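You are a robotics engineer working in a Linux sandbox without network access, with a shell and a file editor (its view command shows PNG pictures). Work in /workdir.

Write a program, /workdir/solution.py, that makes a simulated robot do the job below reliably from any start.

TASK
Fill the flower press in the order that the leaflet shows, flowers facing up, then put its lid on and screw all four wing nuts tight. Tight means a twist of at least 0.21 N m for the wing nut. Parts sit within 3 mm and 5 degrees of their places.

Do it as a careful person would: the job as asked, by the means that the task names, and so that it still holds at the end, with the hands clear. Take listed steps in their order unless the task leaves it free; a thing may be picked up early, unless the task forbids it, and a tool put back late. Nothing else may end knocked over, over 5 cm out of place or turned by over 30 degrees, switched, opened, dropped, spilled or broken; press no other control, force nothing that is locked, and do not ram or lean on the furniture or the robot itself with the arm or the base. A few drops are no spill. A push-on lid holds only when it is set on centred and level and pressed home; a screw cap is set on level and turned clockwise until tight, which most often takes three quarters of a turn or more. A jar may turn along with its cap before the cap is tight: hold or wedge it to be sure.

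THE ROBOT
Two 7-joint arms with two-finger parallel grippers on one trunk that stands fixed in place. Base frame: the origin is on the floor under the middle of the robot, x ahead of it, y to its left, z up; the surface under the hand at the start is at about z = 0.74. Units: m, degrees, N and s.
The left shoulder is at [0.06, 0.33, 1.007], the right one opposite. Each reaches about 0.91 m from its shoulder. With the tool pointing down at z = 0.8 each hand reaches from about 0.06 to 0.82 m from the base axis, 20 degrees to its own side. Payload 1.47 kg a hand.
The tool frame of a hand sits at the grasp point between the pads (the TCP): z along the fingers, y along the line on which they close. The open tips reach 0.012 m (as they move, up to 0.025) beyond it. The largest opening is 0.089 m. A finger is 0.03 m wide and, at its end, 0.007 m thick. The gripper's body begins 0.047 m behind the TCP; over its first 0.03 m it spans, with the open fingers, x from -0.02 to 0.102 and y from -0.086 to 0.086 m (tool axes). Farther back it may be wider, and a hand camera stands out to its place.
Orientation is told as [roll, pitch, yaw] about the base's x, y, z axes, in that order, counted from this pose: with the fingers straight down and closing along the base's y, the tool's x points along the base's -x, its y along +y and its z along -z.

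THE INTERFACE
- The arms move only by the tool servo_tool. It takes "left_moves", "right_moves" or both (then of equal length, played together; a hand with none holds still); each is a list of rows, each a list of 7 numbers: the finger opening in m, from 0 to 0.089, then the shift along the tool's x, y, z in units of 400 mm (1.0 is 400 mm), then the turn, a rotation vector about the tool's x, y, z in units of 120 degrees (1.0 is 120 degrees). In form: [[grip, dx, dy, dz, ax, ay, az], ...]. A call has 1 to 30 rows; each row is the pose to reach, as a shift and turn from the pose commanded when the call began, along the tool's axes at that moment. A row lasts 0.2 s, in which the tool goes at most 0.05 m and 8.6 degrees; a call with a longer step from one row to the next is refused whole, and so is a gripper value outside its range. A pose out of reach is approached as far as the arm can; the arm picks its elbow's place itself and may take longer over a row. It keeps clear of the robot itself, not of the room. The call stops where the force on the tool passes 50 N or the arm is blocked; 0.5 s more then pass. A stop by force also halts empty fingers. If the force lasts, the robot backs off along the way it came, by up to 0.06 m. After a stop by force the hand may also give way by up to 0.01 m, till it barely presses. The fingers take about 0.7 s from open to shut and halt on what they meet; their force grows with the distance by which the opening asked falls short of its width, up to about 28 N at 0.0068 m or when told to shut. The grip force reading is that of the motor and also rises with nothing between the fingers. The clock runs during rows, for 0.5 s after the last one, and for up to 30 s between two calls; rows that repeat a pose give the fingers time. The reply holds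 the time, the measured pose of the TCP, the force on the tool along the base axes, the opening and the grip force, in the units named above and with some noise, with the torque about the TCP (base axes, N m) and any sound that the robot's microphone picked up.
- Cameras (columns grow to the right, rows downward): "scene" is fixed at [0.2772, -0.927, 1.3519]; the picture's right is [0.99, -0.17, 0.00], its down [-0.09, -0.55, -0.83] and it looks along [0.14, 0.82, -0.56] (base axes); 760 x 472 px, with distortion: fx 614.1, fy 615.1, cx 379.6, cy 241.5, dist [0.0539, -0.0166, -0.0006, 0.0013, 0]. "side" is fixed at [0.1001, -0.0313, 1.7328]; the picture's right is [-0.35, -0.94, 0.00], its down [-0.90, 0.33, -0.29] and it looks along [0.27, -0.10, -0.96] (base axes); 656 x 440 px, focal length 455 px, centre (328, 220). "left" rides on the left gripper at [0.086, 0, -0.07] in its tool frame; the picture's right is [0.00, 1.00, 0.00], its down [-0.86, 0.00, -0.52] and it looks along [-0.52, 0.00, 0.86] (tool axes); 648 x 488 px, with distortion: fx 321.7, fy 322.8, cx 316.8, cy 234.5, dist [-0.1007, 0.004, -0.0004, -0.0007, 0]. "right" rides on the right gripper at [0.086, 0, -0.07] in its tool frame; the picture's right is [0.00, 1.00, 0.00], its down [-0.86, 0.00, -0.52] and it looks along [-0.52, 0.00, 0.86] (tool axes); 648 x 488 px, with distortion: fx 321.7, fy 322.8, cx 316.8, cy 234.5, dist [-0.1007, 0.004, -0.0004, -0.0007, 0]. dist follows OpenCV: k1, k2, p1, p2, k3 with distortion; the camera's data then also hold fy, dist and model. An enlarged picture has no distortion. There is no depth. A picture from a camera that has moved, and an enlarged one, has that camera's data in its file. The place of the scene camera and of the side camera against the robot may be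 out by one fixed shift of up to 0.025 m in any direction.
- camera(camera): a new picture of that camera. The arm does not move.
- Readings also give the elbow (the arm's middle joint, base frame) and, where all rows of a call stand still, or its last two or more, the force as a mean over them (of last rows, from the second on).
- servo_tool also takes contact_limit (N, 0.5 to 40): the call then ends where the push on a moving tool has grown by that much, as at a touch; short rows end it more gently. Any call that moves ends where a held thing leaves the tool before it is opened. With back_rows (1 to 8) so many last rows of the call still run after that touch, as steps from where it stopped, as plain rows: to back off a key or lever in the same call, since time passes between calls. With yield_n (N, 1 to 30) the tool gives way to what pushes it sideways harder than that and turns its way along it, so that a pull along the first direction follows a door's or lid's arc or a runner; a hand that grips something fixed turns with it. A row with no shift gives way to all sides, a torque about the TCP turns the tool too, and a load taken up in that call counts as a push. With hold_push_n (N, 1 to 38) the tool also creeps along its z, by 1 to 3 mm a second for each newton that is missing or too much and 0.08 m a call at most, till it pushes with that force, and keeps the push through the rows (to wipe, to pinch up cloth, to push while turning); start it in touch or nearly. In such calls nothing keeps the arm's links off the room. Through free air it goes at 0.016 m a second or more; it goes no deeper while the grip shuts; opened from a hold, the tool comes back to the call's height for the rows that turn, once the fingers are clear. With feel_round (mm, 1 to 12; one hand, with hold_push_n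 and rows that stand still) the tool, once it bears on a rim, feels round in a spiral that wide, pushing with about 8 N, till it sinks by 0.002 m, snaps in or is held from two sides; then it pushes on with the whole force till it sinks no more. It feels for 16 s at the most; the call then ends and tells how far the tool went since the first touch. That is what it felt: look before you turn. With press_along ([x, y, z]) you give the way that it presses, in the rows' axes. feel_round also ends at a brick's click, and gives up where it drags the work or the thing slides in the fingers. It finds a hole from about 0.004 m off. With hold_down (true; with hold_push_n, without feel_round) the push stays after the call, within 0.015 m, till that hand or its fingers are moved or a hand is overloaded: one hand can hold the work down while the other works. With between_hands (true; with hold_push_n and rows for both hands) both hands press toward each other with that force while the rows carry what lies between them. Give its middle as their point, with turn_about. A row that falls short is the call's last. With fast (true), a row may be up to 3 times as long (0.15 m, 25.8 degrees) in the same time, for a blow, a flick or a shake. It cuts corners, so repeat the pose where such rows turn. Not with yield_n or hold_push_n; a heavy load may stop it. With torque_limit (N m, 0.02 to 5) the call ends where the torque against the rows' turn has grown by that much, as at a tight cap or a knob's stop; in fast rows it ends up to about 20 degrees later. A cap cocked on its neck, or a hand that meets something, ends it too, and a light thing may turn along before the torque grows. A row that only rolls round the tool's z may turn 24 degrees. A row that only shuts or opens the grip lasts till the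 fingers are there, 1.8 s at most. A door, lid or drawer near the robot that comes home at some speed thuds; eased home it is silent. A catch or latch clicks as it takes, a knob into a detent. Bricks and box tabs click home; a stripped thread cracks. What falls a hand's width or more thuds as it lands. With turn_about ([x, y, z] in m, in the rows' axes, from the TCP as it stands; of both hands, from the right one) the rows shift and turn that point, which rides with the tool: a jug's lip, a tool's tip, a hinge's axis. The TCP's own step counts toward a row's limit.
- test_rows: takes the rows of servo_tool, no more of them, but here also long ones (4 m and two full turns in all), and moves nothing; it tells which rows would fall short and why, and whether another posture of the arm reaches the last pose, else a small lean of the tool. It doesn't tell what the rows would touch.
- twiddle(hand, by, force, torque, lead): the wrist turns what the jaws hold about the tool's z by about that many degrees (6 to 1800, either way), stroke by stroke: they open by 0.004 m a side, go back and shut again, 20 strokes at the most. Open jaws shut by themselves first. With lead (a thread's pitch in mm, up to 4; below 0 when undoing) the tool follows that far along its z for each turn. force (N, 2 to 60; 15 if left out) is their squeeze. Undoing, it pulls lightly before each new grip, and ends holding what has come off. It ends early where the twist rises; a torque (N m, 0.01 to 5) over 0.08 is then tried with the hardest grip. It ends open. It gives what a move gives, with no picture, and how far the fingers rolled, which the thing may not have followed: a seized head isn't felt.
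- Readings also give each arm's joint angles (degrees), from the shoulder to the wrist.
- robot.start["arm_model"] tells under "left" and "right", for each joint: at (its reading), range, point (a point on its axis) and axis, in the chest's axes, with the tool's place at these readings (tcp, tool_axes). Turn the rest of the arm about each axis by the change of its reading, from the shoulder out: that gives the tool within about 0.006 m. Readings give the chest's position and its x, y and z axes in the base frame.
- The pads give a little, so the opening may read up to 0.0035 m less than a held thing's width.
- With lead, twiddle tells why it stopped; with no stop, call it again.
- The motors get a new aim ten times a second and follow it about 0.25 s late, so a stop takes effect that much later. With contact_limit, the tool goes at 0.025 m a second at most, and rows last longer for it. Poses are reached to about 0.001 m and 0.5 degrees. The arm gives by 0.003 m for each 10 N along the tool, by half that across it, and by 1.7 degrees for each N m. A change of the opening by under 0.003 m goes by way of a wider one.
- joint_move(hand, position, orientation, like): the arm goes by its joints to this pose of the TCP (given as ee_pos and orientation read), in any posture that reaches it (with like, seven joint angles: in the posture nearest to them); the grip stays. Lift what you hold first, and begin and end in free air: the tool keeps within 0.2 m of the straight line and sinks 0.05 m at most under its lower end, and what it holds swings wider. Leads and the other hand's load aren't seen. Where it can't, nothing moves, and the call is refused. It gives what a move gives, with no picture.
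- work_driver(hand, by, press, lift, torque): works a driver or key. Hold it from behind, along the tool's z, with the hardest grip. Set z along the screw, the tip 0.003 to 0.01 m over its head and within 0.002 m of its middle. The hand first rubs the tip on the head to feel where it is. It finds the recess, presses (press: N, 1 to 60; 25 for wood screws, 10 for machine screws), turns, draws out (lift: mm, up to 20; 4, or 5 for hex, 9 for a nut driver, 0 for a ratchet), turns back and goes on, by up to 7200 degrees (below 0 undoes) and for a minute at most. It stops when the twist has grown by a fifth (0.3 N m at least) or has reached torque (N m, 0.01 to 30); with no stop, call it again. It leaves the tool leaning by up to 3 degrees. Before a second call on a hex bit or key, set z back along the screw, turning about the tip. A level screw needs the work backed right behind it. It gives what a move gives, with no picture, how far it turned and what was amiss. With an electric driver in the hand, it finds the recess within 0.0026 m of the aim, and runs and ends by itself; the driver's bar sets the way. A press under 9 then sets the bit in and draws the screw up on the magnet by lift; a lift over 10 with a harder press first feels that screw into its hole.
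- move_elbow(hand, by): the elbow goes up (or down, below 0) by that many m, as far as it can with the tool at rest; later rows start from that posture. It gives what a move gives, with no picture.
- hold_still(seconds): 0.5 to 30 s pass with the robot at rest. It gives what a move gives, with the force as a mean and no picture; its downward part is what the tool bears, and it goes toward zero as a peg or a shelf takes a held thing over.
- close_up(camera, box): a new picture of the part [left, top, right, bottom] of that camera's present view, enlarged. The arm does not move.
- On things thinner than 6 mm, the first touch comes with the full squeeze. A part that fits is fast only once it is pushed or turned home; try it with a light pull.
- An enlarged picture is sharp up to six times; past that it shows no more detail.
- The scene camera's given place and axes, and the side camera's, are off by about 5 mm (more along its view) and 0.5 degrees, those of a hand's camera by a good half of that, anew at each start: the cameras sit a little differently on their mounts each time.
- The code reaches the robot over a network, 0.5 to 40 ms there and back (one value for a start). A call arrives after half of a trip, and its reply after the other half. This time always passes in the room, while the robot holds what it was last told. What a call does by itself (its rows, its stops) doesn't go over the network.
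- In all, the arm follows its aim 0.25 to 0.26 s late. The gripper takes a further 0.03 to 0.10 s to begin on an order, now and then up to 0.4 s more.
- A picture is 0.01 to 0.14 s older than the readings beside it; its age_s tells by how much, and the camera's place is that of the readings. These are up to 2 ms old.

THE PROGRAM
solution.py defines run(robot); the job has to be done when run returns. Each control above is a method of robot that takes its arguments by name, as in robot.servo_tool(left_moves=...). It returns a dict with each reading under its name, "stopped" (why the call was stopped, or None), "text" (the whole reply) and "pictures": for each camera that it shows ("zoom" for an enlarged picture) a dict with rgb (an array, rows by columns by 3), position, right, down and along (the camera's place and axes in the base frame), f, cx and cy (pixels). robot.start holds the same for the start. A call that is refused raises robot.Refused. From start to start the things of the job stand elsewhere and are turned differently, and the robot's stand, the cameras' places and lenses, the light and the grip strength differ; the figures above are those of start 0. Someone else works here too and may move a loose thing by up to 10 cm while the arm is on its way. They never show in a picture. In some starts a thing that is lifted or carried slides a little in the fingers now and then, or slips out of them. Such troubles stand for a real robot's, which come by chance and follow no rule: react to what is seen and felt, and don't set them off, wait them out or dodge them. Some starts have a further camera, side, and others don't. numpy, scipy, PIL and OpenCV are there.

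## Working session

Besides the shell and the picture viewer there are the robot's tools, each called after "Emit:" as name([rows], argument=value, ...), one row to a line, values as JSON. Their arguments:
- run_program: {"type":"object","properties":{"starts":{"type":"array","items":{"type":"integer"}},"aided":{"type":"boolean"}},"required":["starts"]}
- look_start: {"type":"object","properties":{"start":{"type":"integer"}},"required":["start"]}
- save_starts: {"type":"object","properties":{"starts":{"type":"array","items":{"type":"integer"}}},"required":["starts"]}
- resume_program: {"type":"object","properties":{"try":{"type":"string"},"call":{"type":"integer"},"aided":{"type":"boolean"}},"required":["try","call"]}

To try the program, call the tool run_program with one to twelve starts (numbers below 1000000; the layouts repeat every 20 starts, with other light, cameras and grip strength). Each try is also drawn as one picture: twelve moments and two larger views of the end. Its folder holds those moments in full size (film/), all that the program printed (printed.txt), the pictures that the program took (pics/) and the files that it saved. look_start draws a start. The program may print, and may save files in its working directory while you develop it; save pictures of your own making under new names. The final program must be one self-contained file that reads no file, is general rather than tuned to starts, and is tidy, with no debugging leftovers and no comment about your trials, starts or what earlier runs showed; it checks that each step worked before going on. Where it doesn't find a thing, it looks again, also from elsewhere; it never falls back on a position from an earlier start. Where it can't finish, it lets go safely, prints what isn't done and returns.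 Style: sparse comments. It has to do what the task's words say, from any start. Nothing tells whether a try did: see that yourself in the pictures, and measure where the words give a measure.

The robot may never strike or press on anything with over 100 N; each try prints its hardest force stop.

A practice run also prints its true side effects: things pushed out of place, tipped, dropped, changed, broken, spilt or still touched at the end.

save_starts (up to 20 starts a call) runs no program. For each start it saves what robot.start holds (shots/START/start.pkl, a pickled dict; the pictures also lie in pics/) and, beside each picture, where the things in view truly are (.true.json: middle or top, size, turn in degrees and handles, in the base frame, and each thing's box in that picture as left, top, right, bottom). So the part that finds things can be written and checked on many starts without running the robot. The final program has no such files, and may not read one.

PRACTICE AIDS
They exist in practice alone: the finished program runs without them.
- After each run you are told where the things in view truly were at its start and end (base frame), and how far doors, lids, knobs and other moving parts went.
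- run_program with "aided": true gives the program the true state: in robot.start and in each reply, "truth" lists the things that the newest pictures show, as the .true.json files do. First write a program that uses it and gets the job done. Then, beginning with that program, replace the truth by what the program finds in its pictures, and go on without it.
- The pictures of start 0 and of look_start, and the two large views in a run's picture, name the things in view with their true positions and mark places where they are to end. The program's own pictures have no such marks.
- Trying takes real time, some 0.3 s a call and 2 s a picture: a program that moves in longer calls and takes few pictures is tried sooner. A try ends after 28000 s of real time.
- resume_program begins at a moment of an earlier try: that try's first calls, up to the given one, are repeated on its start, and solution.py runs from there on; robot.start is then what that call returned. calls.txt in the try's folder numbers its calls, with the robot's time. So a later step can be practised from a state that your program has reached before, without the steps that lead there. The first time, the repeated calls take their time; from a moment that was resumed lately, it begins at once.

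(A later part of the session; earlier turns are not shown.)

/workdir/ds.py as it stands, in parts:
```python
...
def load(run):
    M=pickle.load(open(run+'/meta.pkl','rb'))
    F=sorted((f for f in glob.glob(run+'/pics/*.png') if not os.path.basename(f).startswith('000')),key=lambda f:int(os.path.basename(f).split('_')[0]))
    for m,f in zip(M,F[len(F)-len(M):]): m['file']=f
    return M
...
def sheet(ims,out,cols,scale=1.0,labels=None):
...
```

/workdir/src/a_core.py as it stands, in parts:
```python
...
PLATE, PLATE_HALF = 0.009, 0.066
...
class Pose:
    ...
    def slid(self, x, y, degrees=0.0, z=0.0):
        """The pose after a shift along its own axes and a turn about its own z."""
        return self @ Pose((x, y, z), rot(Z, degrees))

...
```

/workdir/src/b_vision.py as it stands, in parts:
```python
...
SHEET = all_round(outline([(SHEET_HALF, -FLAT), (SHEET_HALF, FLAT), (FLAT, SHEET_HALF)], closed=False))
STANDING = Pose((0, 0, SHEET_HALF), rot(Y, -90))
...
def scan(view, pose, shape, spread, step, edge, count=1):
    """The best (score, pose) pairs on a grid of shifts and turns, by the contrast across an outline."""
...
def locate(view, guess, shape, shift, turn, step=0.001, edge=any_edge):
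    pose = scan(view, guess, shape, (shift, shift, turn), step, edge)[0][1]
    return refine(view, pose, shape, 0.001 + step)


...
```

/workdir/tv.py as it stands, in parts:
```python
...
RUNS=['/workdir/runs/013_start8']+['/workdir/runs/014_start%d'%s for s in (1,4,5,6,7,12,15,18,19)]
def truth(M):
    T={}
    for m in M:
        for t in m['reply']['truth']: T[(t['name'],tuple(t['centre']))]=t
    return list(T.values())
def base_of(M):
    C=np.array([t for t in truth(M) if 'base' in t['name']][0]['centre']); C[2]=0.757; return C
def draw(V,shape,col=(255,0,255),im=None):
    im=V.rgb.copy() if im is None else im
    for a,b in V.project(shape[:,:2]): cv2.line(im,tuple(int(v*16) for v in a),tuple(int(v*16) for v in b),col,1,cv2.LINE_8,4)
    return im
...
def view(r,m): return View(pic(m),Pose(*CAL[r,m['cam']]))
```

```bash
cd /workdir && ls && cat src/a_core.py
```

```text
cal.pkl
dev
ds.py
log.txt
m.py
meas.py
mock.py
mont.py
pics
runs
shots
solution.py
src
start0
summ.py
summ2.py
t1.py
t2.py
t3.py
tv.py
tv1.py
tv2.py
v
"""Fill a flower press as its leaflet shows, put its lid on and tighten the four wing nuts."""
import itertools

import cv2
import numpy as np
from scipy import ndimage
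from scipy.optimize import least_squares, minimize
from scipy.spatial.transform import Rotation

X, Y, Z = np.eye(3)
DOWN = np.diag([-1.0, 1.0, -1.0])

# The robot
OPEN = 0.089
TIP = 0.023
WRIST = 0.247
REACH = 0.695
LENS = np.array([0.086, 0.0, -0.07])
SIGHT = np.array([-0.342, 0.0, 0.940])

# The kit
TABLE = 0.74
BOARD = 0.008
PLATE, PLATE_HALF = 0.009, 0.066
BOLT_AT, BOLT_HEIGHT = 0.054, 0.031
SHEET_HALF, CHAMFER = 0.06, 0.02
CARD, BLOTTER = 0.003, 0.002


class Trouble(Exception):
    """A step did not work."""


def vec(*values):
    return np.array(values, float)


def unit(v):
    return v / np.linalg.norm(v)


def rot(axis, degrees):
    return Rotation.from_rotvec(np.radians(degrees) * unit(axis)).as_matrix()


def turn_of(R):
    return np.degrees(Rotation.from_matrix(R).as_rotvec())


def heading(v):
    return np.degrees(np.arctan2(v[1], v[0]))


def wrap(angle, period=360):
    return (angle + period / 2) % period - period / 2


def swing(a, b):
    """The least rotation that takes direction a to direction b."""
    axis = np.cross(a, b)
    if np.linalg.norm(axis) < 1e-9:
        return np.eye(3)
    return rot(axis, np.degrees(np.arctan2(np.linalg.norm(axis), a @ b)))


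def down(yaw):
    return rot(Z, yaw) @ DOWN


class Pose:
    def __init__(self, p=(0, 0, 0), R=np.eye(3)):
        self.p, self.R = np.array(p, float), np.array(R, float)

    def __matmul__(self, other):
        if isinstance(other, Pose):
            return Pose(self @ other.p, self.R @ other.R)
        return other @ self.R.T + self.p

    def __add__(self, shift):
        return Pose(self.p + shift, self.R)

    def inverse(self):
        return Pose(-self.R.T @ self.p, self.R.T)

    def slid(self, x, y, degrees=0.0, z=0.0):
        """The pose after a shift along its own axes and a turn about its own z."""
        return self @ Pose((x, y, z), rot(Z, degrees))

    @property
    def yaw(self):
        return heading(self.R[:, 0])


class View:
    """A picture with the pose of its camera."""

    def __init__(self, picture, correction=Pose()):
        self.rgb = cv2.GaussianBlur(picture["rgb"].astype(np.float32), (0, 0), 0.7)
        axes = np.array([picture["right"], picture["down"], picture["along"]]).T
        self.given = Pose(picture["position"], Rotation.from_matrix(axes).as_matrix())
        self.camera = self.given @ correction
        self.focal = vec(picture["f"], picture.get("fy", picture["f"]))
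        self.centre = vec(picture["cx"], picture["cy"])
        self.dist = picture.get("dist", np.zeros(5))

    def project(self, points, camera=None):
        local = (camera or self.camera).inverse() @ points
        x, y = np.moveaxis(local[..., :2] / np.maximum(local[..., 2:], 1e-3), -1, 0)
        k1, k2, p1, p2, k3 = self.dist
        r2 = np.minimum(x * x + y * y, 2.5)
        k = 1 + r2 * (k1 + r2 * (k2 + r2 * k3))
        bent = [x * k + 2 * p1 * x * y + p2 * (r2 + 2 * x * x), y * k + p1 * (r2 + 2 * y * y) + 2 * p2 * x * y]
        return np.stack(bent, -1) * self.focal + self.centre

    def sample(self, pixels):
        """Colours at these pixels, NaN outside the picture."""
        return cv2.remap(self.rgb, pixels.astype(np.float32), None, cv2.INTER_LINEAR, borderValue=(np.nan,) * 3)

    def flat(self, plane, half, step):
        """The picture redrawn on a plane (rows along its x, columns along its y), with the points drawn."""
        a, b = (np.arange(-h, h + step / 2, step) for h in half)
        points = plane @ np.stack(np.meshgrid(a, b, [0.0], indexing="ij"), -1)[:, :, 0]
        return self.sample(self.project(points)), points


class Arm:
    def __init__(self, robot, name):
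        self.robot, self.name = robot, name
        self.side = 1 if name == "left" else -1
        self.shoulder = np.array(robot.start["chest position"]) + vec(0.06, 0.33 * self.side, 0)
        self.correction = Pose()
        self.read(robot.start)
        self.aim, self.opening = self.pose, OPEN

    def read(self, reply):
        R = Rotation.from_euler("xyz", reply[self.name + "_orientation"], degrees=True).as_matrix()
        self.pose = Pose(reply[self.name + "_ee_pos"], R @ DOWN)
        self.width = reply[self.name + "_width"]
        self.force = np.array(reply[self.name + "_ft_force"])
        self.moment = np.array(reply[self.name + "_moment"])
        self.last_joint = reply[self.name + "_joint angles"][-1]
        self.stopped = reply["stopped"]

    def stretch(self, pose):
        return np.linalg.norm(pose @ (-WRIST * Z) - self.shoulder)

    def twist(self, pose, last_joint=0.0):
        """The yaw of a tool pose, counted so that the last joint stands nearest to this angle."""
        yaw = heading((swing(pose.R[:, 2], -Z) @ pose.R @ DOWN)[:, 0])
        middle = heading(pose @ (-WRIST * Z) - self.shoulder) + (180 + last_joint) * self.side
        return middle + wrap(yaw - middle)

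    def play(self, steps, **limits):
        """Run through (pose, opening) steps; False if a call was stopped."""
        while steps:
            back, rows = self.aim.inverse(), []
            for pose, opening in steps[:30]:
                step = back @ pose
                if np.linalg.norm(turn_of(step.R)) > 150:
                    break
                rows.append([float(v) for v in (opening, *step.p / 0.4, *turn_of(step.R) / 120)])
            (self.aim, self.opening), steps = steps[len(rows) - 1], steps[len(rows):]
            self.read(self.robot.servo_tool(**{self.name + "_moves": rows}, **limits))
            error = self.aim.inverse() @ self.pose
            if self.stopped or np.linalg.norm(error.p) > 0.006 or np.linalg.norm(turn_of(error.R)) > 3:
                self.aim = self.pose
                return False
            # Rows count from the commanded pose, which is only known through the measured one.
            self.aim = self.aim @ Pose(0.15 * error.p, rot(turn_of(error.R) + 1e-9, 0.3 * np.linalg.norm(turn_of(error.R))))
        return True

    @staticmethod
    def line(start, goal, turn, step):
        def between(k):
            z = unit(start.R[:, 2] * (1 - k) + goal.R[:, 2] * k)
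            return Pose(start.p + (goal.p - start.p) * k, swing(-Z, z) @ down(turn[0] + (turn[1] - turn[0]) * k))

        count = max(1, int(np.ceil(np.linalg.norm(goal.p - start.p) / step)))
        while True:
            poses = [between(k) for k in np.linspace(0, 1, count + 1)]
            largest = max(np.linalg.norm(turn_of(a.R.T @ b.R)) for a, b in zip(poses, poses[1:]))
            if largest < 8.4:
                return poses[1:]
            count = max(count + 1, int(count * largest / 8.4))

    def attempt(self, *goals, opening=None, step=0.048, rest=0, **limits):
        opening = self.opening if opening is None else opening
        poses, yaw = [self.aim], self.twist(self.aim, self.last_joint)
        for goal in goals:
            turn = self.twist(goal) - yaw
            turn = wrap(turn) if abs(wrap(turn)) < 6 else turn
            poses += self.line(poses[-1], goal, (yaw, yaw + turn), step)
            yaw += turn
        return self.play([(pose, opening) for pose in poses[1:] + poses[-1:] * rest], **limits)

    def move(self, *goals, **options):
        if not self.attempt(*goals, **options):
            raise Trouble(f"the {self.name} arm did not get through: {self.stopped or 'out of reach'}")

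    def settle(self, goal, within=0.0007, tries=4, **options):
        """Go to a pose and aim anew until the hand is measured to be there."""
        self.move(goal, rest=1, **options)
        for _ in range(tries):
            miss = self.pose.p - goal.p
            if np.linalg.norm(miss) < within:
                break
            again = Pose(self.aim.p - 0.7 * miss, goal.R)
            self.move(again + 0.0015 * Z, again, rest=1)

    def grip(self, opening):
        self.play([(self.aim, opening)])
        return self.width

    def travel(self, goal, height, **options):
        """Go to a pose by a way that keeps the TCP at this height or above."""
        legs = [p + (height - p.p[2]) * Z for p in (self.aim, goal) if p.p[2] < height - 0.005]
        self.move(*legs, goal, **options)

    def viewpoint(self, target, eye, roll=None):
        """The tool pose that has the camera at eye, or as near as the arm reaches, looking at target.

        At roll 0 the camera is on the shoulder's side of the hand, at 180 on the far side."""
        while True:
            out = (eye - self.shoulder) * vec(1, 1, 0)
            turned = np.interp(np.linalg.norm(out), (0.3, 0.55), (60, 170)) if roll is None else roll
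            R = down(heading(out) + self.side * turned)
            R = swing(R @ SIGHT, unit(target - eye)) @ R
            pose = Pose(eye - R @ LENS, R)
            if self.stretch(pose) < REACH:
                return pose
            eye = eye - 0.01 * unit(out)

    def picture(self, target=None, radius=None):
        if target is None:
            reply = self.robot.camera(camera=self.name)
            self.lens = View(reply["pictures"][self.name])
            self.lens.camera = self.pose.inverse() @ self.lens.camera
            return View(reply["pictures"][self.name], self.correction)
        local = self.pose.inverse() @ target
        size = vec(*self.lens.rgb.shape[1::-1])
        half = np.minimum(self.lens.focal[0] * radius / np.linalg.norm(local - LENS) * vec(4 / 3, 1), size / 2 - 2)
        middle = np.clip(self.lens.project(local), half + 1, size - half - 1)
        box = [int(v) for v in (*(middle - half), *(middle + half))]
        return View(self.robot.close_up(camera=self.name, box=box)["pictures"]["zoom"], self.correction)

    def look(self, target, eye, radius=None, roll=None, height=0.93):
        self.travel(self.viewpoint(target, eye, roll), height, opening=OPEN, rest=2)
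        return self.picture(target if radius else None, radius)

    def park(self):
        place = self.shoulder + vec(0.34, 0.18 * self.side, 0.06)
        self.travel(Pose(place, down(150 * self.side)), 0.98)
```

```bash
cd /workdir && cat src/b_vision.py
```

```text
def outline(corners, z=0.0, piece=0.01, closed=True):
    """A counter-clockwise outline as short pieces: both ends and a point 1 m out from the middle."""
    points = [vec(x, y, z) for x, y in corners]
    pieces = []
    for a, b in zip(points, points[1:] + points[:1] * closed):
        marks = np.linspace(a, b, max(1, round(np.linalg.norm(b - a) / piece)) + 1)
        pieces += [(p, q, (p + q) / 2 + unit(np.cross(b - a, Z))) for p, q in zip(marks, marks[1:])]
    return np.array(pieces)


def all_round(shape):
    return np.concatenate([shape @ rot(Z, 90 * k).T for k in range(4)])


def circle(x, y, radius, count=8):
    return [(x + radius * np.cos(a), y + radius * np.sin(a)) for a in np.arange(count) * 2 * np.pi / count]


def split(shape):
    middle = shape[:, :2].mean(1)
    return middle, shape[:, 2] - middle


FLAT = SHEET_HALF - CHAMFER
SHEET = all_round(outline([(SHEET_HALF, -FLAT), (SHEET_HALF, FLAT), (FLAT, SHEET_HALF)], closed=False))
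STANDING = Pose((0, 0, SHEET_HALF), rot(Y, -90))
SIDES = all_round(outline([(PLATE_HALF, -0.035), (PLATE_HALF, 0.035)], closed=False))
STOPS = all_round(outline([(0.074, 0.045), (0.074, 0.074), (0.045, 0.074)], closed=False))
RIM = all_round(outline([(PLATE_HALF, -0.06), (PLATE_HALF, 0.06)], closed=False))
HOLES = all_round(outline(circle(BOLT_AT, BOLT_AT, 0.0044)[::-1]))
BAR = outline([(0.009, -0.055), (0.009, 0.055), (-0.009, 0.055), (-0.009, -0.055)], 0.016)
FLOWERS = {"pansy": vec(0, -1, 1), "fern": vec(-1, 1, 0), "marigold": vec(1, 0, -1)}


def warmth(rgb):
    return (rgb[..., 0] - rgb[..., 2]) / (rgb[..., 0] + rgb[..., 2] + 20)


def wood_edge(inner, outer):
    return np.clip((warmth(inner) - warmth(outer)) / 0.3, -1, 1)


def dark_edge(inner, outer):
    return (inner[..., 0] - outer[..., 0]) / (inner[..., 0] + outer[..., 0] + 20)


def any_edge(inner, outer):
    change = np.linalg.norm(inner - outer, axis=-1) / (np.linalg.norm(inner + outer, axis=-1) + 40)
    return change / (change + 0.03)


def scan(view, pose, shape, spread, step, edge, count=1):
    """The best (score, pose) pairs on a grid of shifts and turns, by the contrast across an outline."""
    middle, normal = split(shape)
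    probes = np.stack([middle - 0.8 * step * normal, middle + 0.8 * step * normal])
    xs, ys, turns = (np.linspace(-s, s, 2 * int(np.ceil(s / d)) + 1)
                     for s, d in zip(spread, (step, step, np.degrees(step / 0.06))))
    scores = np.zeros((len(xs), len(ys), len(turns)))
    for (i, x), (k, turn) in itertools.product(enumerate(xs), enumerate(turns)):
        points = (pose.slid(x, 0, turn) @ probes)[:, None] + ys[:, None, None] * pose.R[:, 1]
        inner, outer = map(view.sample, view.project(points))
        scores[i, :, k] = np.nan_to_num(edge(inner, outer)).mean(1)
    found = []
    for _ in range(count):
        i, j, k = np.unravel_index(scores.argmax(), scores.shape)
        found.append((scores[i, j, k], pose.slid(xs[i], ys[j], turns[k])))
        scores[np.hypot(xs[:, None] - xs[i], ys - ys[j]) < 0.04] = -1
    return found


def trace(view, shape, reach):
    """Where the sharpest edge crosses each piece: which pieces have one, its pixel, its normal in m per pixel."""
    middle, normal = split(shape)
    across = np.linspace(-reach, reach, 41)
    along = np.linspace(shape[:, 0], shape[:, 1], 9)[1:-1]
    strips = view.project(along[:, :, None] + across[:, None] * normal[:, None])
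    slope = np.linalg.norm(np.gradient(np.mean([view.sample(s) for s in strips], 0), axis=1), axis=-1)
    slope = ndimage.gaussian_filter1d(np.nan_to_num(slope), 1.5, axis=1)
    peak = slope.argmax(1)
    near = np.abs(np.arange(41) - peak[:, None]) <= 6
    weight = np.maximum(slope - 0.7 * slope.max(1, keepdims=True), 0) * near + 1e-9
    seen = (peak > 2) & (peak < 38) & (slope.max(1) > 1.5 * np.median(slope, 1)) & (slope.min(1) > 0)
    spot = middle + normal * (weight @ across / weight.sum(1))[:, None]
    tangent = view.project(shape[:, 1]) - view.project(shape[:, 0])
    side = tangent[:, ::-1] * (1, -1) / np.linalg.norm(tangent, axis=1, keepdims=True)
    scale = np.linalg.norm(spot - view.camera.p, axis=1, keepdims=True) / view.focal[0]
    return seen, view.project(spot)[seen], (side * scale)[seen]


def refine(view, pose, shape, reach):
    """The pose that lays an outline on the picture's edges, and the share of the outline that agrees."""
    for width in (reach, 0.6 * reach):
        seen, pixels, normals = trace(view, pose @ shape, width)
        if seen.sum() < 8:
            return pose, 0.0
        middle = split(shape)[0][seen]

        def misses(d):
            return 1000 * ((view.project(pose.slid(d[0] / 1000, d[1] / 1000, d[2]) @ middle) - pixels) * normals).sum(1)

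        fit = least_squares(misses, np.zeros(3), loss="cauchy", f_scale=0.2)
        pose = pose.slid(fit.x[0] / 1000, fit.x[1] / 1000, fit.x[2])
    return pose, (np.abs(fit.fun) < 250 * reach).sum() / len(shape)


def locate(view, guess, shape, shift, turn, step=0.001, edge=any_edge):
    pose = scan(view, guess, shape, (shift, shift, turn), step, edge)[0][1]
    return refine(view, pose, shape, 0.001 + step)


def find_base(view):
    """The pose of the top of the press's base, known by the stops at its corners."""
    area = Pose((0.52, -0.05, TABLE + BOARD + PLATE))
    shape = np.concatenate([SIDES, STOPS])
    rough = [pose for _, pose in scan(view, area, shape[::2], (0.25, 0.4, 45), 0.005, wood_edge, 4)]
    score, pose = max((scan(view, pose, shape, (0.006, 0.006, 5), 0.002, wood_edge)[0] for pose in rough),
                      key=lambda found: found[0])
    return pose if score > 0.3 else None


def far_sides(view, base):
    """The top edges of the base that stand against the board in this view."""
    middle, normal = split(SIDES)
    return SIDES[((base.inverse() @ view.camera.p - middle) * normal).sum(1) < 0]


def calibrate(views, base):
    """The error of a hand camera's mount and the pose of the base, from views of the base."""
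    def unpack(d):
        mount = Pose(d[:3] / 1000, Rotation.from_rotvec(d[3:6], degrees=True).as_matrix())
        return mount, base.slid(d[6] / 1000, d[7] / 1000, d[8], d[9] / 1000), vec(1 + d[10] / 66, 1 + d[10] / 66, 1)

    def misses(d):
        mount, pose, size = unpack(d)
        parts = [((view.project(pose @ (middle * size), view.given @ mount) - pixels) * normals).sum(1)
                 for view, (middle, pixels, normals) in zip(views, edges)]
        miss = 1000 * np.concatenate(parts)
        doubt = d / (2, 2, 3, 0.2, 0.2, 0.2, 20, 20, 20, 0.2, 0.3)
        return np.concatenate([miss / (1 + (miss / outlier) ** 2) ** 0.4, 0.25 * doubt])

    shape = np.concatenate([SIDES, STOPS])
    poses = [scan(view, base, shape, (0.014, 0.014, 4), 0.001, wood_edge)[0][1] for view in views]
    d = np.zeros(11)
    for reach, outlier in ((0.003, 3.0), (0.0015, 0.4)):
        edges = []
        for view, pose in zip(views, poses):
            sides = far_sides(view, pose)
            seen, pixels, normals = trace(view, pose @ sides, reach)
            edges.append((split(sides)[0][seen], pixels, normals))
        fit = least_squares(misses, d)
        d = fit.x
        mount, pose, _ = unpack(d)
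        poses = [pose] * len(views)
        for view in views:
            view.camera = view.given @ mount
    if (np.abs(fit.fun[:-11]) < 0.3).sum() < 12 * len(views):
        raise Trouble("the base of the press is not seen clearly")
    return mount, pose


def read_leaflet(view, base):
    """The flowers in the order of the leaflet's steps."""
    slant = base @ Pose((0.29, 0, 0.116), rot(Y, -54) @ rot(Z, 180))
    page, _ = view.flat(slant, (0.19, 0.33), 0.002)
    page = np.nan_to_num(page)
    spots = {}
    for name, tint in FLOWERS.items():
        colour = cv2.GaussianBlur((page @ tint).astype(np.float32), (0, 0), 2.5)
        around = [ndimage.shift(colour, step, order=1, mode="nearest") for step in circle(0, 0, 11)[1:]]
        light = [ndimage.shift(page.min(2), step, order=1) for step in circle(0, 0, 11)]
        bloom = (colour - np.max(around, 0)) * (np.median(light, 0) > 90)
        spots[name] = np.unravel_index(bloom.argmax(), bloom.shape)
        rival = np.hypot(*(np.indices(bloom.shape).T - spots[name]).T) > 15
        if bloom.max() < max(20, 1.3 * bloom[rival].max()):
            return None
    if min(np.hypot(*np.subtract(a, b)) for a, b in itertools.combinations(spots.values(), 2)) < 30:
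        return None
    top = min(row for row, _ in spots.values())
    return sorted(spots, key=lambda name: (round((spots[name][0] - top) / 45), spots[name][1]))


def kind_of(view, sheet):
    """"card" or the name of the flower on a sheet's upper face."""
    face, _ = view.flat(sheet, (0.05, 0.05), 0.002)
    middle, border = face[8:-8, 8:-8].reshape(-1, 3), face[10:-10, [0, 1, -2, -1]].reshape(-1, 3)
    paper = np.nanmedian(border, 0)
    if warmth(paper) > 0.27:
        return "card"
    tinted = np.nan_to_num(middle / paper)
    tinted /= tinted.sum(1, keepdims=True) + 0.3
    shares = {name: np.mean(tinted @ tint > 0.1) for name, tint in FLOWERS.items()}
    shares["marigold"] = np.mean((tinted @ FLOWERS["marigold"] > 0.15) & (tinted @ FLOWERS["fern"] < -0.05))
    name = max(shares, key=lambda name: shares[name] * (0.5 if name == "fern" else 1))
    return name if shares[name] > 0.06 else None


def find_sheets(view, area, spread):
    """The sheets that stand on edge in this area of the board: (kind, pose of the sheet)."""
    shape, sheets = STANDING @ SHEET, []
    for _, rough in scan(view, area, shape, spread, 0.003, any_edge, 6):
        foot, agreed = locate(view, rough, shape, 0.004, 4)
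        kind = kind_of(view, foot @ STANDING) if agreed > 0.55 else None
        if kind and all(np.linalg.norm((foot @ STANDING).p - other.p) > 0.04 for _, other in sheets):
            sheets.append((kind, foot @ STANDING))
    return sheets


def find_lid(view, area, spread, base):
    """The pose of the lid's top, its y along the bar."""
    for _, rough in scan(view, area, RIM[::2], (*spread, 45), 0.005, wood_edge, 3):
        rough = scan(view, rough, RIM, (0.008, 0.008, 6), 0.002, wood_edge)[0][1]
        score, lid = scan(view, rough, HOLES, (0.008, 0.008, 3), 0.001, dark_edge)[0]
        lid, agreed = refine(view, lid, HOLES, 0.002)
        if score > 0.2 and agreed > 0.5 and np.linalg.norm(lid.p - base.p) > 0.1:
            ways = [lid.slid(0, 0, turn) for turn in (0, 90)]
            return max(ways, key=lambda way: scan(view, way, BAR, (0.002, 0.002, 0), 0.001, any_edge)[0][0])
    return None


WING = vec((6, 1), (14, 8), (15, 10), (15, 14.8), (13.7, 16.6), (10.4, 17), (8, 15.5), (5.3, 8)) / 1000
NUT = [np.array([(x, y, z) for x, y in circle(0, 0, 0.0063, 16) for z in (0, 0.0076)]),
       *(np.array([(side * u, y, v) for u, v in WING for y in (-0.0014, 0.0014)]) for side in (1, -1))]
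NUT_MIDDLE = vec(0, 0, 0.008)


def brass(view):
    warm = np.clip((warmth(view.rgb) - 0.2) / 0.14, 0, 1)
    glint = view.rgb[..., 0] > max(240, np.median(view.rgb[..., 0]) + 50)
    return cv2.resize(np.maximum(warm, glint), None, fx=0.5, fy=0.5, interpolation=cv2.INTER_AREA)


def silhouette(view, parts, size):
    image = np.zeros(size, np.uint8)
    for part in parts:
        pixels = np.clip((view.project(part) - 0.5) * 8, -1e5, 1e5).astype(np.int32)
        cv2.fillConvexPoly(image, cv2.convexHull(pixels), 255, cv2.LINE_AA, 4)
    return image.astype(np.float32) / 255


def nut_match(views, masks, pose):
    """From 0 to 1, how well the brass in the pictures fills a nut's shape and ends at its border."""
    total = 0.0
    for view, mask in zip(views, masks):
        inside = silhouette(view, [pose @ part for part in NUT], mask.shape)
        border = cv2.dilate(inside, np.ones((13, 13))) - inside
        total += (inside * mask).sum() / (inside.sum() + (border * mask).sum() + 1)
    return total / len(views)


def fit_nut(views, middle):
    """The pose of a nut (origin under the hub, x along the wings) that lies near this point, and the match."""
    def pose_of(d):
        R = rot(Z, 5 * d[3]) @ rot(X, 5 * d[4]) @ rot(Y, 5 * d[5])
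        return Pose(middle + d[:3] / 1000 - R @ NUT_MIDDLE, R)

    def improve(d, size, rounds):
        corners = d + size * np.vstack([np.zeros(6), np.eye(6)])
        fit = minimize(lambda d: -nut_match(views, masks, pose_of(d)), d, method="Nelder-Mead",
                       options={"initial_simplex": corners, "maxfev": rounds, "xatol": 0.05})
        return fit.fun, fit.x

    masks = [brass(view) for view in views]
    results = []
    for tilt, span in ((0, 180), (105, 360)):
        guesses = [vec(0, 0, 0, yaw / 5, tilt / 5, 0) for yaw in range(0, span, 10)]
        guesses.sort(key=lambda d: -nut_match(views, masks, pose_of(d)))
        results += [improve(d, 2.5, 250) for d in guesses[:2]]
    cost, d = improve(min(results, key=lambda result: result[0])[1], 0.8, 400)
    return pose_of(d), -cost


def blobs(view, plane, half, step):
    """Middles and areas of the patches of wood or brass on a plane."""
    image, points = view.flat(plane, half, step)
    warm = cv2.morphologyEx((warmth(image) > 0.27).astype(np.uint8), cv2.MORPH_CLOSE, np.ones((5, 5)))
    labels, count = ndimage.label(ndimage.binary_fill_holes(warm))
    return [(points[labels == k].mean(0), (labels == k).sum() * step ** 2) for k in range(1, count + 1)]
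```

```bash
cd /workdir && cat dev/hooks.py dev/d1.py ds.py tv.py tv1.py tv2.py
```

```text
# ---- dev hooks
import pickle, time
np.set_printoptions(precision=4, suppress=True, linewidth=220)
LOG = open('log.txt', 'w')
def log(*a): print(*a, file=LOG, flush=True)
class Spy:
    def __init__(s, robot):
        s.r = robot; s.start = robot.start; s.Refused = robot.Refused; s.n = 0; s.tag = ''; s.meta = []; s.last = robot.start
        s.truth = robot.start.get('truth', [])
    def __getattr__(s, name):
        f = getattr(s.r, name)
        def call(**kw):
            try: r = f(**kw)
            except s.Refused as e:
                log('REFUSED', name, str(e)[:200]); raise
            s.n += 1; s.last = {**s.last, **r}
            ex = [l for l in r['text'].split('\n') if not l.startswith(('time', 'left_', 'right_', 'chest', 'left joints', 'right joints', 'stopped')) and 'times;' not in l and l]
            if name == 'close_up': ex = []
            if r.get('stopped') or ex: log('  #%d t%.0f' % (s.n, s.last['time']), (r.get('stopped') or '')[:60], str(ex)[:250] if ex else '')
            if r.get('pictures'):
                s.truth = r.get('truth', [])
                for k, p in r['pictures'].items():
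                    s.meta.append(dict(n=s.n, tag=s.tag, key=k, cam=kw.get('camera'), pic={a: b for a, b in p.items() if a != 'rgb'}, reply={a: b for a, b in s.last.items() if a not in ('pictures', 'text', 'arm_model')}, fresh='time' in r))
                pickle.dump(s.meta, open('meta.pkl', 'wb'))
            return r
        return call
    def q(s, n): return np.round(s.last[n + '_joint angles']).astype(int)
def things(truth, word): return [t for t in truth if word in t['name']]
def run(robot):
    t0=time.time(); S=Spy(robot); L,R=Arm(S,'left'),Arm(S,'right')
    T={}
    def keep():
        for t in S.truth: T[(t['name'],tuple(t['centre']))]=t
    def shot(tag,A,*a,**k):
        S.tag=tag
        try: A.look(*a,**k)
        except Trouble as e: log('TROUBLE',tag,e)
        keep(); log(tag,A.name,'t',S.last['time'],A.pose.p,S.q(A.name),'str %.3f'%A.stretch(A.pose))
    keep()
    L.travel(Pose((0.42,0.25,1.12),down(20)),1.0); R.travel(Pose((0.42,-0.15,1.12),down(-10)),1.0,rest=2)
    S.tag='survey'; L.picture(); keep(); R.picture(); keep()
    C=vec(*things(T.values(),'base')[0]['centre']); C[2]=0.757
    L.park()
    for A in (R,L):
        s=A.side; az=heading(C-A.shoulder)
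        if A is R:
            shot('leaf',A,C+vec(0.29,0,0.12),C+vec(-0.08,0,0.36),roll=30)
        shot('sheets',A,C+vec(-0.04,0.325 if s>0 else -0.23,0.05),C+vec(-0.22,0.29 if s>0 else -0.21,0.36),0.17,roll=45)
        shot('cal',A,C,C+vec(-0.17,s*0.03,0.27),0.1,roll=30)
        shot('cal',A,C,C+vec(-0.02,s*0.12,0.29),0.1,roll=110)
        shot('cal',A,C,C+vec(0.0,0,0.26),0.1,roll=190)
        shot('cal',A,C,C+vec(-0.03,-s*0.08,0.34),0.1,roll=260)
        shot('over',A,C+vec(-0.03,s*0.25,0),C+vec(-0.05,s*0.25,0.40))
        if A is L:
            p=vec(*things(T.values(),'lid')[0]['centre']); p[2]=0.757
            shot('lid',A,p,p+0.27*Z,0.11)
        for t in list(things(T.values(),'nut')):
            p=vec(*t['centre'])
            if (p[1]>0)==(s>0):
                shot('nut',A,p,p+0.26*Z,0.04)
                if t['tilt']>5:
                    shot('nutside',A,p,p+vec(-0.14,0.0,0.22),0.03,roll=30)
                    shot('nutside',A,p,p+vec(0.0,s*0.22,0.17),0.03,roll=90)
        A.park()
    log('real',time.time()-t0)
import pickle,glob,cv2,numpy as np,os
def load(run):
    M=pickle.load(open(run+'/meta.pkl','rb'))
    F=sorted((f for f in glob.glob(run+'/pics/*.png') if not os.path.basename(f).startswith('000')),key=lambda f:int(os.path.basename(f).split('_')[0]))
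    for m,f in zip(M,F[len(F)-len(M):]): m['file']=f
    return M
def pic(m):
    p=dict(m['pic']); p['rgb']=cv2.cvtColor(cv2.imread(m['file']),cv2.COLOR_BGR2RGB); return p
def sheet(ims,out,cols,scale=1.0,labels=None):
    o=[]
    for i,im in enumerate(ims):
        im=np.nan_to_num(np.asarray(im,np.float32)).clip(0,255).astype(np.uint8)
        if im.ndim==2: im=cv2.cvtColor(im,cv2.COLOR_GRAY2RGB)
        im=cv2.resize(im,None,fx=scale,fy=scale,interpolation=cv2.INTER_AREA if scale<1 else cv2.INTER_CUBIC)
        if labels: cv2.putText(im,str(labels[i]),(3,14),0,0.45,(255,255,0),1)
        o.append(im)
    H=max(i.shape[0] for i in o); W=max(i.shape[1] for i in o)
    o=[cv2.copyMakeBorder(i,0,H-i.shape[0]+2,0,W-i.shape[1]+2,0) for i in o]
    while len(o)%cols: o.append(np.zeros_like(o[0]))
    cv2.imwrite(out,np.vstack([np.hstack(o[i:i+cols]) for i in range(0,len(o),cols)])[...,::-1])
import sys,time,glob; sys.path.insert(0,'/workdir')
from ds import *
src=open('/workdir/src/a_core.py').read()+open('/workdir/src/b_vision.py').read()
exec(compile(src,'src','exec'))
np.set_printoptions(precision=2,suppress=True,linewidth=200)
RUNS=['/workdir/runs/013_start8']+['/workdir/runs/014_start%d'%s for s in (1,4,5,6,7,12,15,18,19)]
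def truth(M):
    T={}
    for m in M:
        for t in m['reply']['truth']: T[(t['name'],tuple(t['centre']))]=t
    return list(T.values())
def base_of(M):
    C=np.array([t for t in truth(M) if 'base' in t['name']][0]['centre']); C[2]=0.757; return C
def draw(V,shape,col=(255,0,255),im=None):
    im=V.rgb.copy() if im is None else im
    for a,b in V.project(shape[:,:2]): cv2.line(im,tuple(int(v*16) for v in a),tuple(int(v*16) for v in b),col,1,cv2.LINE_8,4)
    return im
CAL=pickle.load(open('/workdir/cal.pkl','rb')) if os.path.exists('/workdir/cal.pkl') else {}
def view(r,m): return View(pic(m),Pose(*CAL[r,m['cam']]))
from tv import *
cal={}; E=[];B=[]
for r in RUNS:
    M=load(r); C=base_of(M); t=time.time()
    b=Pose(C+vec(0.003,-0.002,0)); o=[r[-7:]]
    for n in ('right','left'):
        Vs=[View(pic(m)) for m in M if m['tag']=='cal' and m['cam']==n]
        bias=np.mean([np.array(m['pic']['position'])-m['reply'][n+'_ee_pos']-Rotation.from_euler('xyz',m['reply'][n+'_orientation'],degrees=True).as_matrix()@DOWN@LENS for m in M if m['cam']==n],0)
        mount,p=calibrate(Vs,b); cal[r,n]=(mount.p,mount.R); o+=['|',(p.p-C)*1000,round(p.yaw,2),'bias',bias*1000,'mz %.1f'%(mount.p[2]*1000)]
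        E.append((p.p-C)*1000); B.append(bias*1000)
    print(*o)
E,B=np.array(E),np.array(B); print(E.mean(0),E.std(0),B.std(0),(E-B).std(0),(E+B).std(0))
pickle.dump(cal,open('/workdir/cal.pkl','wb'))
from tv import *
for r in RUNS:
    M=load(r); C=base_of(M); b=Pose(C); T=truth(M); t=time.time(); o=[r[-7:]]
    g=lambda t:[m for m in M if m['tag']==t]
    o+=[''.join(n[0] for n in read_leaflet(view(r,g('leaf')[0]),b) or '?')]
    for m in g('sheets'):
        s=1 if m['cam']=='left' else -1
        for k,p in find_sheets(view(r,m),b.slid(0,s*0.26,0,-PLATE),(0.15,0.15,0)):
            tt=min((x for x in T if x['tilt']>80),key=lambda x:np.linalg.norm(p.p-x['centre']))
            o+=[k[:4]+('' if k in tt['name'] else '!!!'),'%.0f,%.0f,%.0f'%(*(p.p-tt['centre'])[:2]*1000,heading(-p.R[:,2]))]
    tt=[x for x in T if 'lid' in x['name']][0]
    for m in g('over')[1:]+g('lid'):
        l=find_lid(view(r,m),b.slid(0,0.2),(0.15,0.2),b)
        o+=['| lid']+([None] if l is None else ['%.1f,%.1f,%.1f'%(*(l.p-tt['centre'])[:2]*1000,wrap(l.yaw-90-tt['yaw'],180))])
    print(*o,'%.0fs'%(time.time()-t))
```

```bash
cd /workdir && cat > tdbg.py <<'E'
from tv import *
ims=[];lab=[]
for r in RUNS[:6]:
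    M=load(r); C=base_of(M); b=Pose(C); T=truth(M)
    for m in [m for m in M if m['tag']=='sheets']:
        V=view(r,m); s=1 if m['cam']=='left' else -1
        shape=STANDING@SHEET; im=None
        res=scan(V,b.slid(0,s*0.26,0,-PLATE),shape,(0.15,0.15,0),0.003,any_edge,6)
        o=[]
        for sc,p in res:
            im=draw(V,p@shape,im=im)
            f,a=locate(V,p,shape,0.004,4); o.append('%.2f/%.2f'%(sc,a))
        print(r[-7:],m['cam'],*o)
        ims.append(im)
sheet(ims[:6],'v/a.png',2,0.9)
print([ (t['name'],t['centre'],t['yaw'],t['tilt']) for t in T if t['tilt']>80])
E
python3 tdbg.py
```

```text
_start8 right 0.81/0.20 0.80/0.20 0.70/0.25 0.57/0.09 0.48/0.14 0.48/0.20
_start8 left 0.77/0.00 0.70/0.00 0.69/0.00 0.69/0.00 0.58/0.00 0.51/0.00
_start1 right 0.82/0.20 0.78/0.45 0.76/0.30 0.59/0.09 0.52/0.16 0.49/0.16
_start1 left 0.77/0.18 0.72/0.00 0.70/0.00 0.66/0.00 0.57/0.00 0.48/0.00
_start4 right 0.80/0.34 0.77/0.25 0.73/0.41 0.56/0.18 0.52/0.16 0.50/0.16
_start4 left 0.80/0.00 0.74/0.00 0.71/0.00 0.64/0.00 0.55/0.00 0.53/0.00
_start5 right 0.82/0.25 0.77/0.41 0.77/0.25 0.56/0.00 0.53/0.00 0.51/0.25
_start5 left 0.79/0.00 0.72/0.00 0.65/0.18 0.53/0.00 0.51/0.00 0.50/0.00
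_start6 right 0.78/0.27 0.78/0.00 0.75/0.52 0.54/0.25 0.54/0.16 0.53/0.11
_start6 left 0.78/0.00 0.74/0.00 0.70/0.00 0.51/0.00 0.48/0.00 0.44/0.00
_start7 right 0.83/0.00 0.79/0.00 0.77/0.00 0.55/0.00 0.49/0.14 0.48/0.00
_start7 left 0.77/0.00 0.70/0.00 0.69/0.00 0.68/0.00 0.58/0.00 0.50/0.00
[('corrugated card', [0.36, 0.29, 0.808], -90.0, 90), ('pansy blotter', [0.514, -0.21, 0.808], -90.0, 91), ('corrugated card', [0.435, 0.29, 0.808], -90.0, 90), ('fern blotter', [0.439, -0.35, 0.808], -90.0, 91), ('corrugated card', [0.51, 0.29, 0.808], -90.0, 90), ('marigold blotter', [0.364, -0.225, 0.808], -90.0, 91), ('wing nut', [0.306, 0.215, 0.746], 96.0, 90)]
```

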